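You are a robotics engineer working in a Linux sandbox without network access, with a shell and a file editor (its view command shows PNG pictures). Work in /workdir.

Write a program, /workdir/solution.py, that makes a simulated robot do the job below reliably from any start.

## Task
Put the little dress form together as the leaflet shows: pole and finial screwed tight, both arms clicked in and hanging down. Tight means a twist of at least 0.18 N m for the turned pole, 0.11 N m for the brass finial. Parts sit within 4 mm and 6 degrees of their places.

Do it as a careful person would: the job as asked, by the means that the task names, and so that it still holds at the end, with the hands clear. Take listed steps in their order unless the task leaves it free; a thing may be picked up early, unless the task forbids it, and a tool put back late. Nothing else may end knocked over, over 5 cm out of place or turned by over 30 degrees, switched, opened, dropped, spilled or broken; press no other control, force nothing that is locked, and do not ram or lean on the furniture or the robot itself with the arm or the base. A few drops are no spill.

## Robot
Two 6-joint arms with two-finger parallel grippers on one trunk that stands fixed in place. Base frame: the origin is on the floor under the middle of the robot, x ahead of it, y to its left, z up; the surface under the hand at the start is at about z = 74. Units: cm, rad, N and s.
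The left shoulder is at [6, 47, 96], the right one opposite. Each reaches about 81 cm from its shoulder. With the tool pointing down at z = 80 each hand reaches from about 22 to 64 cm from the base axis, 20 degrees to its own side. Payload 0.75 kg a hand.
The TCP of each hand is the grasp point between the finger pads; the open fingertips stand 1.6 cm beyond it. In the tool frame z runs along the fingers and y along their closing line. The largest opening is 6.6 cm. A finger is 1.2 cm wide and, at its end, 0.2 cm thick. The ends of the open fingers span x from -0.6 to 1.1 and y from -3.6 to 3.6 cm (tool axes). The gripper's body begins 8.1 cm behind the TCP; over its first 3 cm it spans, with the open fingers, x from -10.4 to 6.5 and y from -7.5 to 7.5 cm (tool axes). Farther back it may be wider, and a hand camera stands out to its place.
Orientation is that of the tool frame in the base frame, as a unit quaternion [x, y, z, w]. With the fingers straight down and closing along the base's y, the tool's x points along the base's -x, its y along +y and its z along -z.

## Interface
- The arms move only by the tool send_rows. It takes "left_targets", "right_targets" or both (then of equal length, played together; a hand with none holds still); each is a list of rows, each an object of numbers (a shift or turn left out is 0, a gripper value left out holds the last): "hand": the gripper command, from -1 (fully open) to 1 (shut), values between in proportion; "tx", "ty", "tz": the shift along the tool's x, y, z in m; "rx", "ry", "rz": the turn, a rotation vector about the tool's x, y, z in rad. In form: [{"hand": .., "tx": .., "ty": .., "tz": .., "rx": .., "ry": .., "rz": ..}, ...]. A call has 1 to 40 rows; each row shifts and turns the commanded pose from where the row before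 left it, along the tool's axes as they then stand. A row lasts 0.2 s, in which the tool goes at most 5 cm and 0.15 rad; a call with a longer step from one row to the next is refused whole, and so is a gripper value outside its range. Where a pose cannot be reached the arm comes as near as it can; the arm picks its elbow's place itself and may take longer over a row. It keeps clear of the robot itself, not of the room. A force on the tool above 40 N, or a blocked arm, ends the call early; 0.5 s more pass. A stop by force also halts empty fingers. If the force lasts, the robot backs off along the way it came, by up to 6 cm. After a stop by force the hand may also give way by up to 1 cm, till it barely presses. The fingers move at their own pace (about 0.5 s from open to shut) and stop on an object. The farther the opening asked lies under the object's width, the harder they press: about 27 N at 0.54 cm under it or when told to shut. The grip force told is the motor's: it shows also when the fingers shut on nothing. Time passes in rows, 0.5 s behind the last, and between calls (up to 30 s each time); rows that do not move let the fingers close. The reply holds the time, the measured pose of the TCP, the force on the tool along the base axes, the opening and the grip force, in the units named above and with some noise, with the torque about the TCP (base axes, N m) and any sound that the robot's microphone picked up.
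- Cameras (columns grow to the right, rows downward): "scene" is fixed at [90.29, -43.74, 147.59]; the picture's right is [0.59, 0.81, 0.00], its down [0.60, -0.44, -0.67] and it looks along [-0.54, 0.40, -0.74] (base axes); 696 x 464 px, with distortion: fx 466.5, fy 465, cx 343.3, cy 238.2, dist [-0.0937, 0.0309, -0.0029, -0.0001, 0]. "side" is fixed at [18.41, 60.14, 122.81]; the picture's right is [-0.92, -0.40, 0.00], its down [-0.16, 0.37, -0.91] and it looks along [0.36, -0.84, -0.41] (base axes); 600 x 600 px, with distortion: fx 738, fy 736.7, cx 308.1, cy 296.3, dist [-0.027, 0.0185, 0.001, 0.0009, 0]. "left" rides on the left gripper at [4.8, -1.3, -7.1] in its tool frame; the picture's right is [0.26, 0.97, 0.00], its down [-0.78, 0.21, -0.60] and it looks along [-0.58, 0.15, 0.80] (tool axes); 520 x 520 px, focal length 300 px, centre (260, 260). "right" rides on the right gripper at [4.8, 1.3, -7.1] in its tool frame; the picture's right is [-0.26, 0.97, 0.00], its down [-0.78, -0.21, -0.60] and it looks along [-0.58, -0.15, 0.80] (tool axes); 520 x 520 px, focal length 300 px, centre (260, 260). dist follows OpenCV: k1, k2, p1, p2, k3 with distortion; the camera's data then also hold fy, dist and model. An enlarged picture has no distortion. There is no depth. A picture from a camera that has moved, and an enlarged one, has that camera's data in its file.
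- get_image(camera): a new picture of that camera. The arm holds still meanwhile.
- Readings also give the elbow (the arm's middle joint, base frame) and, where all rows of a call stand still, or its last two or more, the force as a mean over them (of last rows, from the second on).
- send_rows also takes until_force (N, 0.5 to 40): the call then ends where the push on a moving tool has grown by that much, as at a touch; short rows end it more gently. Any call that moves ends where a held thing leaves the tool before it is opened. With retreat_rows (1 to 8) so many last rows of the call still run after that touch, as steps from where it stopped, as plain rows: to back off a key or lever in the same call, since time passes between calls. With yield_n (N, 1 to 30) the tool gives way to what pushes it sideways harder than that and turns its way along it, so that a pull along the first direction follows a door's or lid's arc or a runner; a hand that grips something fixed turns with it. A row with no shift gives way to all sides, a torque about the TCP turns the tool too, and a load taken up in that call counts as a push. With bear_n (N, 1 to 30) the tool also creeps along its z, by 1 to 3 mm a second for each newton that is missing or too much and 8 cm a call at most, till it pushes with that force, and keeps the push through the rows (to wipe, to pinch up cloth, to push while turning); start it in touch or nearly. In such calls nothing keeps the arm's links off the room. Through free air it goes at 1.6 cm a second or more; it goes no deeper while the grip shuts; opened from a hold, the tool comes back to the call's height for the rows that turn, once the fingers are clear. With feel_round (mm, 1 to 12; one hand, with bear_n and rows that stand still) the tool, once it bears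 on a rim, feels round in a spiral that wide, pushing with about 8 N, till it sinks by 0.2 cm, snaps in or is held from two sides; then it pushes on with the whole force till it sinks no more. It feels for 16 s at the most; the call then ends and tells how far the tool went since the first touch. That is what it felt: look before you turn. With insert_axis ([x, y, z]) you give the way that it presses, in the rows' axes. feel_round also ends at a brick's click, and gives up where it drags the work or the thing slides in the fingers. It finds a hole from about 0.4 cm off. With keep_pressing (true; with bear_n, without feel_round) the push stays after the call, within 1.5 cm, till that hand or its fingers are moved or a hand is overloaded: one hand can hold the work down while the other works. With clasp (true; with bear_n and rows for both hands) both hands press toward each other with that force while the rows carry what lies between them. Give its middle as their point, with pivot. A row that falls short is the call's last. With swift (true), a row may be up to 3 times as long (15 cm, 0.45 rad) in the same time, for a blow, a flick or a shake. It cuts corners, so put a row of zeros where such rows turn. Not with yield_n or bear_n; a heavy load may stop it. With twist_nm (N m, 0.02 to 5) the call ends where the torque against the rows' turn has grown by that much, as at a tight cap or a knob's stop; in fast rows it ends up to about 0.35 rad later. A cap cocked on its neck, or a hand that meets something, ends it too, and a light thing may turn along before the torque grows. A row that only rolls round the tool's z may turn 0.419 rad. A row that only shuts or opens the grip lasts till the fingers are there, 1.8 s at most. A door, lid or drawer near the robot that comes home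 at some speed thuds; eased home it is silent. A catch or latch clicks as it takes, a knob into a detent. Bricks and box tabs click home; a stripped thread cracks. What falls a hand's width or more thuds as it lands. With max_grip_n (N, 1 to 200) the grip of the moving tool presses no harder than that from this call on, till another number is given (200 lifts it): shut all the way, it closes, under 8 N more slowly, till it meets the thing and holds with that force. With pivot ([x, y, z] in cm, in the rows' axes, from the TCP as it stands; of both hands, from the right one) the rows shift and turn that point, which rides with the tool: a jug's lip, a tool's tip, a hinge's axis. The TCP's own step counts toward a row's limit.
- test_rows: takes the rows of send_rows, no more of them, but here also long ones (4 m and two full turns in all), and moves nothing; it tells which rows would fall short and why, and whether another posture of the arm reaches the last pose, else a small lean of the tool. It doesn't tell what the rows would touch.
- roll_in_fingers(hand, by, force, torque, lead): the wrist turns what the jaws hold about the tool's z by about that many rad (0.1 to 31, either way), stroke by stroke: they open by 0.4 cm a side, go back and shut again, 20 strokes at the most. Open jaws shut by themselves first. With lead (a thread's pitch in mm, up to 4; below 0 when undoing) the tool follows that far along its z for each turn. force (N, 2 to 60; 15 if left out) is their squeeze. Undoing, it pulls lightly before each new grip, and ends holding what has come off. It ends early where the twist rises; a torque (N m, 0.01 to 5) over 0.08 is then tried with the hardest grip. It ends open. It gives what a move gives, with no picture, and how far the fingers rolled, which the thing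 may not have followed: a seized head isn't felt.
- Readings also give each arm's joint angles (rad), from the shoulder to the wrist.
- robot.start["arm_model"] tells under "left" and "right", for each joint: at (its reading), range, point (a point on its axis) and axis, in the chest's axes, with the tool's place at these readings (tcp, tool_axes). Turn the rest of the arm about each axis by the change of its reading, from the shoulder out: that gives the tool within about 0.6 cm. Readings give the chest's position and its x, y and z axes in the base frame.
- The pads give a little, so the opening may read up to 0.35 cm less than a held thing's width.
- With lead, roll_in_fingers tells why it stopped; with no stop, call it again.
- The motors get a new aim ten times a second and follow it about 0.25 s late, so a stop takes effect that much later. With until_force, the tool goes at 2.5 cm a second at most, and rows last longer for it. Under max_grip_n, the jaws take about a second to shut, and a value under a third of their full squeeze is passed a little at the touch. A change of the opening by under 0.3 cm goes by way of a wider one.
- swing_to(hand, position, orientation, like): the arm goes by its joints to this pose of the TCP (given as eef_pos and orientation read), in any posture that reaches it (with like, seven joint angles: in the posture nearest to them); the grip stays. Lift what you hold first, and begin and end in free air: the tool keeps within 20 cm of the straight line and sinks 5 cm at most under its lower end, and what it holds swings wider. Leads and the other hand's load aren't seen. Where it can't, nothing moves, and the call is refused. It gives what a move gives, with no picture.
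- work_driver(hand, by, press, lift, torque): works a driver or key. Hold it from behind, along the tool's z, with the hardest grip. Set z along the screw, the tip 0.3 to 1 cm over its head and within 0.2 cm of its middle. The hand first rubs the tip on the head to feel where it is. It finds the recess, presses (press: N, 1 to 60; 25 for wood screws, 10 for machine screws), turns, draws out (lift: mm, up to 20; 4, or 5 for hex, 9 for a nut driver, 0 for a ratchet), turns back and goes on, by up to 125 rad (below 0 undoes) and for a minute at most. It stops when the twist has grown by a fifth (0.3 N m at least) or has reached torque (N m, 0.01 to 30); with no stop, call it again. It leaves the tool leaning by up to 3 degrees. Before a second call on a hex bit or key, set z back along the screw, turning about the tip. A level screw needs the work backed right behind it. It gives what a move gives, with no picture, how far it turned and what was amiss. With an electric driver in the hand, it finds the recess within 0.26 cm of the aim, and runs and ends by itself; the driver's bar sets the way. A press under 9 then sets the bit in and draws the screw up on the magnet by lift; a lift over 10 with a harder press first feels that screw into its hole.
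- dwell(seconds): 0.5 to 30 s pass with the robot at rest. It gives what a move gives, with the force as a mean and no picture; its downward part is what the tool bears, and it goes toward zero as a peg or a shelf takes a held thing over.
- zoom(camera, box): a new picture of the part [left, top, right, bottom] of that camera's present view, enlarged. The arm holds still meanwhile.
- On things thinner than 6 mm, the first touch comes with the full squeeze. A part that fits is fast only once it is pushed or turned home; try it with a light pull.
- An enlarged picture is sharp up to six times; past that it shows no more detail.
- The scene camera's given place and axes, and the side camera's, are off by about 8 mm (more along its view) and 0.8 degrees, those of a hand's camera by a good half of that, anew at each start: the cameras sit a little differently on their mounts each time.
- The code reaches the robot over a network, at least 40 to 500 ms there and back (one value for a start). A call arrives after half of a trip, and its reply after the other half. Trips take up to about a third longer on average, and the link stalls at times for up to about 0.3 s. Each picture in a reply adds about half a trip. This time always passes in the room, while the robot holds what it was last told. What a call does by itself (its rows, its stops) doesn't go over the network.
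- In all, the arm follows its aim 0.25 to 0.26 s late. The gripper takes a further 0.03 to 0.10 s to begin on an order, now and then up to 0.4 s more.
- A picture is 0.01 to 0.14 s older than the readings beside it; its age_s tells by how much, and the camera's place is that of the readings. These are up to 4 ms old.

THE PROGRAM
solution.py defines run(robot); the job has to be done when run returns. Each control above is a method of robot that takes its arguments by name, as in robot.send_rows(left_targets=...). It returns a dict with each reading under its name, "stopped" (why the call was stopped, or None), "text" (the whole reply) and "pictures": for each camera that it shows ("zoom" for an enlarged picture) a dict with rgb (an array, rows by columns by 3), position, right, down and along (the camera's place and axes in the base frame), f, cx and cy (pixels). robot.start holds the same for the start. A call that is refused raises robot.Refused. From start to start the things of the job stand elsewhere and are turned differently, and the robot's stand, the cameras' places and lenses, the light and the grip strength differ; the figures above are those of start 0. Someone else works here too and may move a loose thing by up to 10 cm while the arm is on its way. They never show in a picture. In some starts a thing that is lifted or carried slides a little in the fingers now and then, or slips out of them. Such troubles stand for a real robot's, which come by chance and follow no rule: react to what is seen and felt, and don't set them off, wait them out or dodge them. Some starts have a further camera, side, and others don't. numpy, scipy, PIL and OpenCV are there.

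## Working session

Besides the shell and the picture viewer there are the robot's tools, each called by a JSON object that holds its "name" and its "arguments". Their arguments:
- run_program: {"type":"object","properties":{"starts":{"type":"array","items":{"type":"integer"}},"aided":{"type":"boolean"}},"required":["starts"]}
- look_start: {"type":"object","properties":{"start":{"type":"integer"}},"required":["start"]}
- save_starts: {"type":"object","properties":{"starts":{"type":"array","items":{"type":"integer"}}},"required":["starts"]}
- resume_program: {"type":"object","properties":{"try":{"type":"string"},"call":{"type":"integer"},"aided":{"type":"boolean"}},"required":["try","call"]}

Start 0 reads:
t: 0.0
left_eef_pos: [28.83, 2.32, 105.69]
left_orientation: [0.003, 1.0, 0.012, -0.005]
left_wrist_force: [-1.0, 0.1, -0.4]
left_moment: [0.03, -0.01, -0.04]
left_finger_gap: 6.6
left_grasp_force: 0.0
left_joint angles: [1.098, 0.597, 0.0, 0.696, 0.0, 1.873, 1.093]
left_elbow: [15.91, 27.6, 117.49]
right_eef_pos: [38.6, -27.53, 101.94]
right_orientation: [-0.002, 1.0, -0.005, -0.009]
right_wrist_force: [-0.6, -0.9, -0.2]
right_moment: [0.04, 0.01, 0.01]
right_finger_gap: 6.6
right_grasp_force: 0.0
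right_joint angles: [0.539, 0.089, 0.0, 1.597, 0.0, 1.478, 0.534]
right_elbow: [13.4, -42.61, 125.4]
chest position: [0.01, -0.01, 95.98]
chest axes: [[1.0, -0.0004, 0.0], [0.0004, 1.0, 0.0], [0.0, 0.0, 1.0]]
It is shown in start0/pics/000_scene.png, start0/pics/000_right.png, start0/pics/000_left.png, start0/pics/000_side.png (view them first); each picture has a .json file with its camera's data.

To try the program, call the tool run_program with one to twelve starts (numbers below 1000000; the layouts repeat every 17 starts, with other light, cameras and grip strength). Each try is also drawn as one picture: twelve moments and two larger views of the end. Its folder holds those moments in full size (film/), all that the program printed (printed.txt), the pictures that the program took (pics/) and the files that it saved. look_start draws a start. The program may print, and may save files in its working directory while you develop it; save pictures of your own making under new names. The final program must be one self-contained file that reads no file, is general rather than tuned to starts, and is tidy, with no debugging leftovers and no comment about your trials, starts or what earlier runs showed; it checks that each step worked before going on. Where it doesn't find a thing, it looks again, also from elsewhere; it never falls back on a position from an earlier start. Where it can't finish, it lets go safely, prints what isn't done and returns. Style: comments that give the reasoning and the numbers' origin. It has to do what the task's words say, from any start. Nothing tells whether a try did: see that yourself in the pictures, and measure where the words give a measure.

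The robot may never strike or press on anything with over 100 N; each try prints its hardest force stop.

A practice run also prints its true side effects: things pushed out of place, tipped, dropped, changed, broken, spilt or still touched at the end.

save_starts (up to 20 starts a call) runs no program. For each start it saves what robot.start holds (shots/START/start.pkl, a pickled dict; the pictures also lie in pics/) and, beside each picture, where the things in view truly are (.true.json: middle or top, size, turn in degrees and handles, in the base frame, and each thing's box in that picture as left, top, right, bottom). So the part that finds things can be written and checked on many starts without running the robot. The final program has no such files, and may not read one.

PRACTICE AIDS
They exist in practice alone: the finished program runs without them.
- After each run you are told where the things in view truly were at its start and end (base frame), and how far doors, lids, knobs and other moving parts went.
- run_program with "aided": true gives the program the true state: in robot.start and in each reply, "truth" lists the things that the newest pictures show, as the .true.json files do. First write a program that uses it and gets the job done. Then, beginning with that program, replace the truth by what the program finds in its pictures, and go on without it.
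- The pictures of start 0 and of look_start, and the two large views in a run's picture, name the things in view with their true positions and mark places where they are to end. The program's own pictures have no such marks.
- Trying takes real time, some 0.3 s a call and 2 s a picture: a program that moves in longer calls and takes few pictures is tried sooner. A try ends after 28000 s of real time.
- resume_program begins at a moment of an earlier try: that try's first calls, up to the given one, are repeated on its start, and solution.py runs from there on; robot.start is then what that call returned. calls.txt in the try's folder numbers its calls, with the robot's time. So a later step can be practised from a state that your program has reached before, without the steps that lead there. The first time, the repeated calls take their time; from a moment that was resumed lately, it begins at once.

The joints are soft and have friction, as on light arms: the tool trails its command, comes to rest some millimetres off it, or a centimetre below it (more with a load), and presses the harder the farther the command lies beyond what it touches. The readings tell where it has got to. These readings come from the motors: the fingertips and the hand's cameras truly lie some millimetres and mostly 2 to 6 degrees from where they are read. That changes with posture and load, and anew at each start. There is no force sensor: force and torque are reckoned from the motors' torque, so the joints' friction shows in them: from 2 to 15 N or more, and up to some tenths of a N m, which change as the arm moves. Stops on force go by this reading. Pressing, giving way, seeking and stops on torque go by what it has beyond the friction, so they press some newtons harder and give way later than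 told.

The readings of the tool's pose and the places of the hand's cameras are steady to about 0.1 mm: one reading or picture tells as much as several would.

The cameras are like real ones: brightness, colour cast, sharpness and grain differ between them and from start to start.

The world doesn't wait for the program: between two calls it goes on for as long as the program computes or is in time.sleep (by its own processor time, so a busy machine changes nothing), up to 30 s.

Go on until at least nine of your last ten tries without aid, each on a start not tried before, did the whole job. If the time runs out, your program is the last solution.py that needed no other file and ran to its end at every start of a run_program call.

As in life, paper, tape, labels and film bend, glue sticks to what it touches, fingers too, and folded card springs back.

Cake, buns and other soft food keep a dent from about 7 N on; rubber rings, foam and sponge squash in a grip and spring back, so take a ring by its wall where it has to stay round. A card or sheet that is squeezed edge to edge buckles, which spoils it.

```bash
cd /workdir; ls -laR . | head -60; nproc; free -g; python3 -c "import numpy, scipy, cv2, PIL; print(numpy.__version__, scipy.__version__, cv2.__version__, PIL.__version__)"; python3 --version
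```

```text
.:
total 16
drwxr-xr-x  4 agent agent 4096 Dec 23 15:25 .
drwxr-xr-x 22 root  root  4096 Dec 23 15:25 ..
drwxr-xr-x  2 agent agent 4096 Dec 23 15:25 pics
drwxr-xr-x  3 agent agent 4096 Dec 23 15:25 start0

./pics:
total 8
drwxr-xr-x 2 agent agent 4096 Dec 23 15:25 .
drwxr-xr-x 4 agent agent 4096 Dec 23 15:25 ..

./start0:
total 12
drwxr-xr-x 3 agent agent 4096 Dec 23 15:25 .
drwxr-xr-x 4 agent agent 4096 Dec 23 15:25 ..
drwxr-xr-x 2 agent agent 4096 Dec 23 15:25 pics

./start0/pics:
total 1808
drwxr-xr-x 2 agent agent   4096 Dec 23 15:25 .
drwxr-xr-x 3 agent agent   4096 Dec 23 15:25 ..
-rw-r--r-- 1 agent agent    195 Jan  1  1970 000_left.json
-rw-r--r-- 1 agent agent 390464 Jan  1  1970 000_left.png
-rw-r--r-- 1 agent agent    199 Jan  1  1970 000_right.json
-rw-r--r-- 1 agent agent 360071 Jan  1  1970 000_right.png
-rw-r--r-- 1 agent agent    275 Jan  1  1970 000_scene.json
-rw-r--r-- 1 agent agent 524353 Jan  1  1970 000_scene.png
-rw-r--r-- 1 agent agent    273 Jan  1  1970 000_side.json
-rw-r--r-- 1 agent agent 544380 Jan  1  1970 000_side.png
2
               total        used        free      shared  buff/cache   available
Mem:               3           0           3           0           0           3
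Swap:              0           0           0
2.3.5 1.16.1 4.12.0 12.3.0
Python 3.13.15
```

View /workdir/start0/pics/000_scene.png

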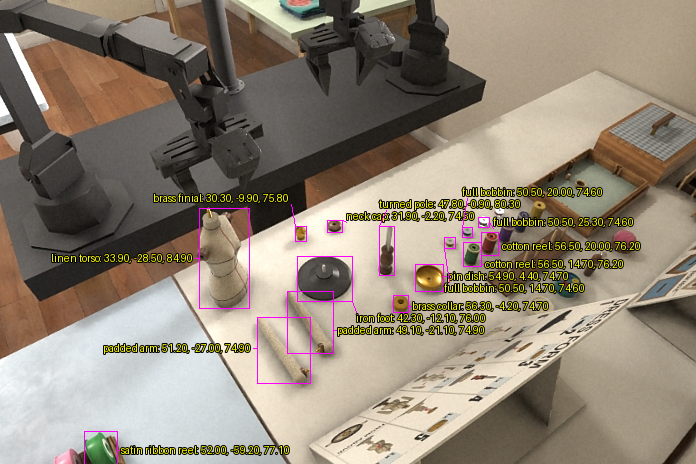

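View /workdir/start0/pics/000_right.png

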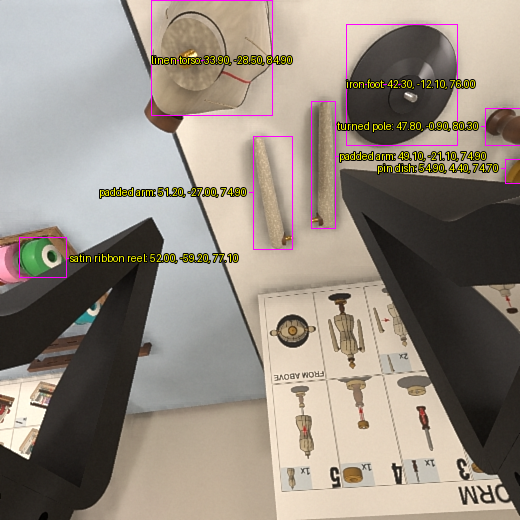

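View /workdir/start0/pics/000_left.png

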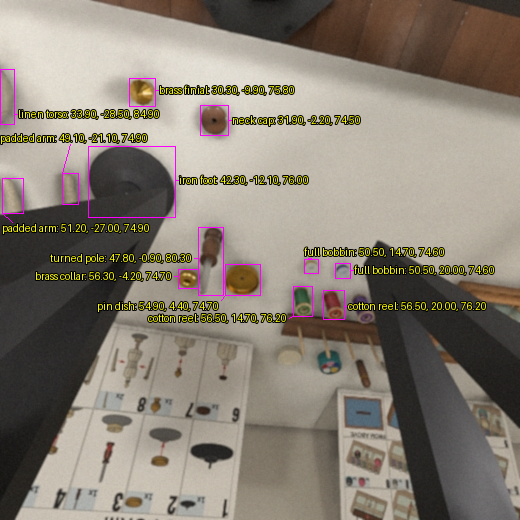

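View /workdir/start0/pics/000_side.png

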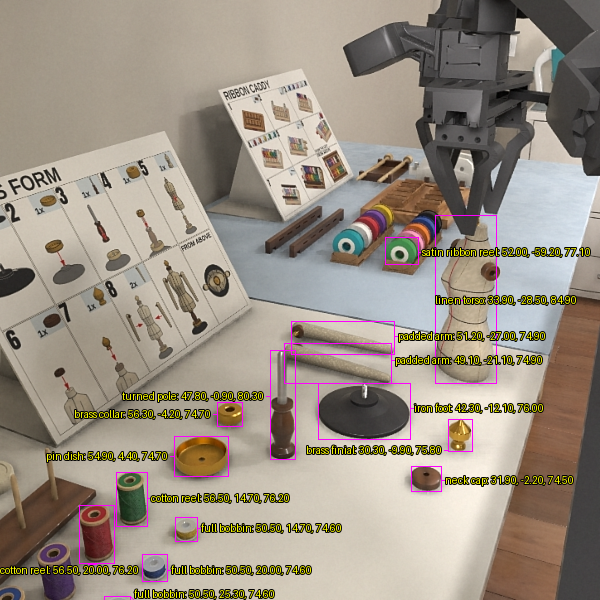

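{"name": "save_starts", "arguments": {"starts": [0,1,2,3,4,5,6,7,8,9,10,11,12,13,14,15,16]}}

```text
shots/0: start.pkl, pics/000_scene.true.json, pics/000_right.true.json, pics/000_left.true.json, pics/000_side.true.json
shots/1: start.pkl, pics/000_scene.true.json, pics/000_right.true.json, pics/000_left.true.json, pics/000_side.true.json
shots/2: start.pkl, pics/000_scene.true.json, pics/000_right.true.json, pics/000_left.true.json, pics/000_side.true.json
shots/3: start.pkl, pics/000_scene.true.json, pics/000_right.true.json, pics/000_left.true.json, pics/000_side.true.json
shots/4: start.pkl, pics/000_scene.true.json, pics/000_right.true.json, pics/000_left.true.json, pics/000_side.true.json
shots/5: start.pkl, pics/000_scene.true.json, pics/000_right.true.json, pics/000_left.true.json, pics/000_side.true.json
shots/6: start.pkl, pics/000_scene.true.json, pics/000_right.true.json, pics/000_left.true.json, pics/000_side.true.json
shots/7: start.pkl, pics/000_scene.true.json, pics/000_right.true.json, pics/000_left.true.json, pics/000_side.true.json
shots/8: start.pkl, pics/000_scene.true.json, pics/000_right.true.json, pics/000_left.true.json, pics/000_side.true.json
shots/9: start.pkl, pics/000_scene.true.json, pics/000_right.true.json, pics/000_left.true.json, pics/000_side.true.json
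shots/10: start.pkl, pics/000_scene.true.json, pics/000_right.true.json, pics/000_left.true.json, pics/000_side.true.json
shots/11: start.pkl, pics/000_scene.true.json, pics/000_right.true.json, pics/000_left.true.json, pics/000_side.true.json
shots/12: start.pkl, pics/000_scene.true.json, pics/000_right.true.json, pics/000_left.true.json, pics/000_side.true.json
shots/13: start.pkl, pics/000_scene.true.json, pics/000_right.true.json, pics/000_left.true.json, pics/000_side.true.json
shots/14: start.pkl, pics/000_scene.true.json, pics/000_right.true.json, pics/000_left.true.json, pics/000_side.true.json
shots/15: start.pkl, pics/000_scene.true.json, pics/000_right.true.json, pics/000_left.true.json, pics/000_side.true.json
shots/16: start.pkl, pics/000_scene.true.json, pics/000_right.true.json, pics/000_left.true.json, pics/000_side.true.json
```

```bash
cd /workdir; cat start0/pics/*.json; ls -R shots | head -50
```

```text
{"position": [24.07, 0.95, 112.75], "right": [-0.2517, 0.9675, 0.0245], "down": [0.7833, 0.1887, 0.5924], "along": [0.5685, 0.1682, -0.8053], "f": 300.1, "cx": 260.0, "cy": 260.0, "age_s": 0.033}{"position": [33.95, -26.19, 109.06], "right": [0.2524, 0.9676, -0.0148], "down": [0.7869, -0.1963, 0.5851], "along": [0.5631, -0.1593, -0.8109], "f": 300.1, "cx": 260.0, "cy": 260.0, "age_s": 0.036}{"position": [90.29, -43.74, 147.59], "right": [0.589, 0.8081, 0.0], "down": [0.5975, -0.4355, -0.6733], "along": [-0.5441, 0.3966, -0.7394], "f": 466.5, "cx": 343.3, "cy": 238.2, "fy": 465.0, "dist": [-0.0937, 0.0309, -0.0029, -0.0001, 0], "model": "radial", "age_s": 0.089}{"position": [18.41, 60.14, 122.81], "right": [-0.9183, -0.3958, 0.0], "down": [-0.1611, 0.3736, -0.9135], "along": [0.3616, -0.8389, -0.4069], "f": 738.0, "cx": 308.1, "cy": 296.3, "fy": 736.7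, "dist": [-0.027, 0.0185, 0.001, 0.0009, 0], "model": "radial", "age_s": 0.115}shots:
0
1
10
11
12
13
14
15
16
2
3
4
5
6
7
8
9

shots/0:
pics
start.pkl

shots/0/pics:
000_left.json
000_left.png
000_left.true.json
000_right.json
000_right.png
000_right.true.json
000_scene.json
000_scene.png
000_scene.true.json
000_side.json
000_side.png
000_side.true.json

shots/1:
pics
start.pkl

shots/1/pics:
000_left.json
000_left.png
000_left.true.json
000_right.json
000_right.png
000_right.true.json
000_scene.json
000_scene.png
```

```bash
cd /workdir; cat shots/0/pics/000_scene.true.json; echo; python3 -c "
import pickle
s=pickle.load(open('shots/0/start.pkl','rb'))
for k,v in s.items():
    if k=='pictures':
        for c,p in v.items(): print(c,{a:(b if a!='rgb' else b.shape) for a,b in p.items()})
    else: print(k,':',v)
"
```

```text
{"time_s": 0.0, "things": [{"name": "iron foot", "centre": [42.3, -12.1, 76.0], "size": [11.0, 11.0, 4.0], "yaw": -92.0, "tilt": 0, "foot_top_z": [74.0, 78.0], "box": [297, 256, 352, 301]}, {"name": "pin dish", "centre": [54.9, 4.4, 74.7], "size": [5.6, 5.6, 1.4], "yaw": 68.0, "tilt": 0, "foot_top_z": [74.0, 75.4], "box": [415, 264, 443, 291]}, {"name": "brass collar", "centre": [56.3, -4.2, 74.7], "size": [3.0, 3.0, 1.4], "yaw": 36.0, "tilt": 0, "foot_top_z": [74.0, 75.4], "box": [393, 295, 408, 312]}, {"name": "linen torso", "centre": [33.9, -28.5, 84.9], "size": [9.2, 6.9, 21.9], "yaw": 128.0, "tilt": 0, "foot_top_z": [74.0, 95.9], "box": [199, 208, 249, 308]}, {"name": "neck cap", "centre": [31.9, -2.2, 74.5], "size": [3.1, 3.1, 1.0], "yaw": -25.0, "tilt": 0, "foot_top_z": [74.0, 75.0], "box": [327, 220, 342, 232]}, {"name": "padded arm", "centre": [51.2, -27.0, 74.9], "size": [2.0, 15.5, 3.6], "yaw": -5.0, "tilt": 90, "foot_top_z": [73.7, 76.1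], "box": [257, 317, 310, 383]}, {"name": "padded arm", "centre": [49.1, -21.1, 74.9], "size": [2.0, 15.5, 3.6], "yaw": -180.0, "tilt": 90, "foot_top_z": [73.7, 76.1], "box": [287, 291, 333, 353]}, {"name": "turned pole", "centre": [47.8, -0.9, 80.3], "size": [2.8, 2.8, 12.6], "yaw": -90.0, "tilt": 0, "foot_top_z": [74.0, 86.6], "box": [379, 226, 394, 275]}, {"name": "brass finial", "centre": [30.3, -9.9, 75.8], "size": [2.5, 2.5, 3.6], "yaw": -157.0, "tilt": 0, "foot_top_z": [74.0, 77.6], "box": [295, 226, 306, 241]}, {"name": "full bobbin", "centre": [50.5, 14.7, 74.6], "size": [2.0, 2.0, 1.2], "yaw": -90.0, "tilt": 0, "foot_top_z": [74.0, 75.2], "box": [444, 237, 455, 248]}, {"name": "full bobbin", "centre": [50.5, 20.0, 74.6], "size": [2.0, 2.0, 1.2], "yaw": -90.0, "tilt": 0, "foot_top_z": [74.0, 75.2], "box": [462, 227, 472, 237]}, {"name": "cotton reel", "centre": [56.5, 14.7, 76.2], "size": [2.6, 2.6, 4.4], "yaw": -90.0, "tilt": 0, "foot_top_z": [74.0, 78.4], "box": [463, 242, 481, 266]}, {"name": "satin ribbon reel", "centre": [52.0, -59.2, 77.1], "size": [5.4, 5.4, 2.2], "yaw": 155.0, "tilt": 90, "foot_top_z": [74.4, 79.8], "box": [84, 431, 117, 474]}, {"name": "cotton reel", "centre": [56.5, 20.0, 76.2], "size": [2.6, 2.6, 4.4], "yaw": -90.0, "tilt": 0, "foot_top_z": [74.0, 78.4], "box": [481, 232, 498, 255]}, {"name": "full bobbin", "centre": [50.5, 25.3, 74.6], "size": [2.0, 2.0, 1.2], "yaw": -90.0, "tilt": 0, "foot_top_z": [74.0, 75.2], "box": [478, 217, 489, 227]}]}
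stopped : None
text : t: 0.0
left_eef_pos: [28.83, 2.32, 105.69]
left_orientation: [0.003, 1.0, 0.012, -0.005]
left_wrist_force: [-1.0, 0.1, -0.4]
left_moment: [0.03, -0.01, -0.04]
left_finger_gap: 6.6
left_grasp_force: 0.0
left_joint angles: [1.098, 0.597, 0.0, 0.696, 0.0, 1.873, 1.093]
left_elbow: [15.91, 27.6, 117.49]
right_eef_pos: [38.6, -27.53, 101.94]
right_orientation: [-0.002, 1.0, -0.005, -0.009]
right_wrist_force: [-0.6, -0.9, -0.2]
right_moment: [0.04, 0.01, 0.01]
right_finger_gap: 6.6
right_grasp_force: 0.0
right_joint angles: [0.539, 0.089, 0.0, 1.597, 0.0, 1.478, 0.534]
right_elbow: [13.4, -42.61, 125.4]
chest position: [0.01, -0.01, 95.98]
chest axes: [[1.0, -0.0004, 0.0], [0.0004, 1.0, 0.0], [0.0, 0.0, 1.0]]
t : 0.0
left_eef_pos : [28.83, 2.32, 105.69]
left_orientation : [0.003, 1.0, 0.012, -0.005]
left_wrist_force : [-1.0, 0.1, -0.4]
left_moment : [0.03, -0.01, -0.04]
left_finger_gap : 6.6
left_grasp_force : 0.0
left_joint angles : [1.098, 0.597, 0.0, 0.696, 0.0, 1.873, 1.093]
left_elbow : [15.91, 27.6, 117.49]
right_eef_pos : [38.6, -27.53, 101.94]
right_orientation : [-0.002, 1.0, -0.005, -0.009]
right_wrist_force : [-0.6, -0.9, -0.2]
right_moment : [0.04, 0.01, 0.01]
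right_finger_gap : 6.6
right_grasp_force : 0.0
right_joint angles : [0.539, 0.089, 0.0, 1.597, 0.0, 1.478, 0.534]
right_elbow : [13.4, -42.61, 125.4]
chest position : [0.01, -0.01, 95.98]
chest axes : [[1.0, -0.0004, 0.0], [0.0004, 1.0, 0.0], [0.0, 0.0, 1.0]]
scene {'position': array([ 90.29, -43.74, 147.59]), 'right': array([0.589 , 0.8081, 0.    ]), 'down': array([ 0.5975, -0.4355, -0.6733]), 'along': array([-0.5441,  0.3966, -0.7394]), 'f': 466.5, 'cx': 343.3, 'cy': 238.2, 'fy': 465.0, 'dist': array([-0.0937,  0.0309, -0.0029, -0.0001,  0.    ]), 'model': 'radial', 'age_s': 0.089, 'rgb': (464, 696, 3)}
right {'position': array([ 33.95, -26.19, 109.06]), 'right': array([ 0.2524,  0.9676, -0.0148]), 'down': array([ 0.7869, -0.1963,  0.5851]), 'along': array([ 0.5631, -0.1593, -0.8109]), 'f': 300.1, 'cx': 260.0, 'cy': 260.0, 'age_s': 0.036, 'rgb': (520, 520, 3)}
left {'position': array([ 24.07,   0.95, 112.75]), 'right': array([-0.2517,  0.9675,  0.0245]), 'down': array([0.7833, 0.1887, 0.5924]), 'along': array([ 0.5685,  0.1682, -0.8053]), 'f': 300.1, 'cx': 260.0, 'cy': 260.0, 'age_s': 0.033, 'rgb': (520, 520, 3)}
side {'position': array([ 18.41,  60.14, 122.81]), 'right': array([-0.9183, -0.3958,  0.    ]), 'down': array([-0.1611,  0.3736, -0.9135]), 'along': array([ 0.3616, -0.8389, -0.4069]), 'f': 738.0, 'cx': 308.1, 'cy': 296.3, 'fy': 736.7, 'dist': array([-0.027 ,  0.0185,  0.001 ,  0.0009,  0.    ]), 'model': 'radial', 'age_s': 0.115, 'rgb': (600, 600, 3)}
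arm_model : {'left': {'at': [1.09816, 0.5976, 0.0, 0.69621, 0.0007, 1.87291, 1.0931], 'range': [[-3.05433, 3.05433], [-1.81514, 1.22173], [0.0, 0.0], [0.03491, 3.10669], [-3.05433, 3.05433], [-1.8326, 2.19911], [-3.05433, 3.05433]], 'point': [[6.0, 47.0, -4.81], [6.0, 47.0, 0.0], [6.0, 47.0, 0.0], [15.93, 27.59, 21.45], [24.69, 10.46, 26.92], [29.06, 1.9, 29.65], [28.94, 2.13, 19.18]], 'axis': [[0.0, 0.0, -1.0], [0.8903, 0.4553, 0.0], [0.0, 0.0, 0.0], [0.8903, 0.4553, 0.0], [-0.4379, 0.8564, -0.2734], [0.8904, 0.4551, -0.0006], [0.012, -0.0222, 0.9997]], 'slides': [False, False, False, False, False, False, False], 'tcp': [28.83, 2.34, 9.69], 'tool_axes': [[-0.9999, 0.0043, 0.0113], [0.0045, 0.9997, 0.0221], [-0.0112, 0.0222, -0.9997]]}, 'right': {'at': [0.53878, 0.08919, 0.0, 1.59645, 0.00035, 1.4776, 0.53459], 'range': [[-3.05433, 3.05433], [-1.81514, 1.22173], [0.0, 0.0], [0.03491, 3.10669], [-3.05433, 3.05433], [-1.8326, 2.19911], [-3.05433, 3.05433]], 'point': [[6.0, -47.0, -4.8], [6.0, -47.0, 0.0], [6.0, -47.0, 0.0], [13.38, -42.59, 29.35], [30.44, -32.39, 27.06], [38.96, -27.3, 25.91], [38.77, -27.41, 15.44]], 'axis': [[0.0, 0.0, 1.0], [-0.5131, 0.8583, 0.0], [0.0, 0.0, 0.0], [-0.5131, 0.8583, 0.0], [0.8527, 0.5097, -0.1146], [-0.5131, 0.8584, 0.0003], [-0.0187, -0.0109, -0.9998]], 'slides': [False, False, False, False, False, False, False], 'tcp': [38.6, -27.51, 5.94], 'tool_axes': [[-0.9998, -0.0033, 0.018], [-0.0035, 0.9999, -0.0108], [-0.0179, -0.0109, -0.9998]]}}
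```

```bash
cd /workdir; python3 -c "
from PIL import Image
ims=[Image.open(f'shots/{i}/pics/000_scene.png') for i in range(17)]
print([i.size for i in ims])
for k in range(3):
    W=Image.new('RGB',(696*2,464*3))
    for j,im in enumerate(ims[k*6:k*6+6]): W.paste(im,((j%2)*696,(j//2)*464))
    W.save(f'/tmp/m{k}.png')
"
```

```text
[(696, 464), (696, 464), (696, 464), (696, 464), (696, 464), (696, 464), (696, 464), (696, 464), (696, 464), (696, 464), (696, 464), (696, 464), (696, 464), (696, 464), (696, 464), (696, 464), (696, 464)]
```

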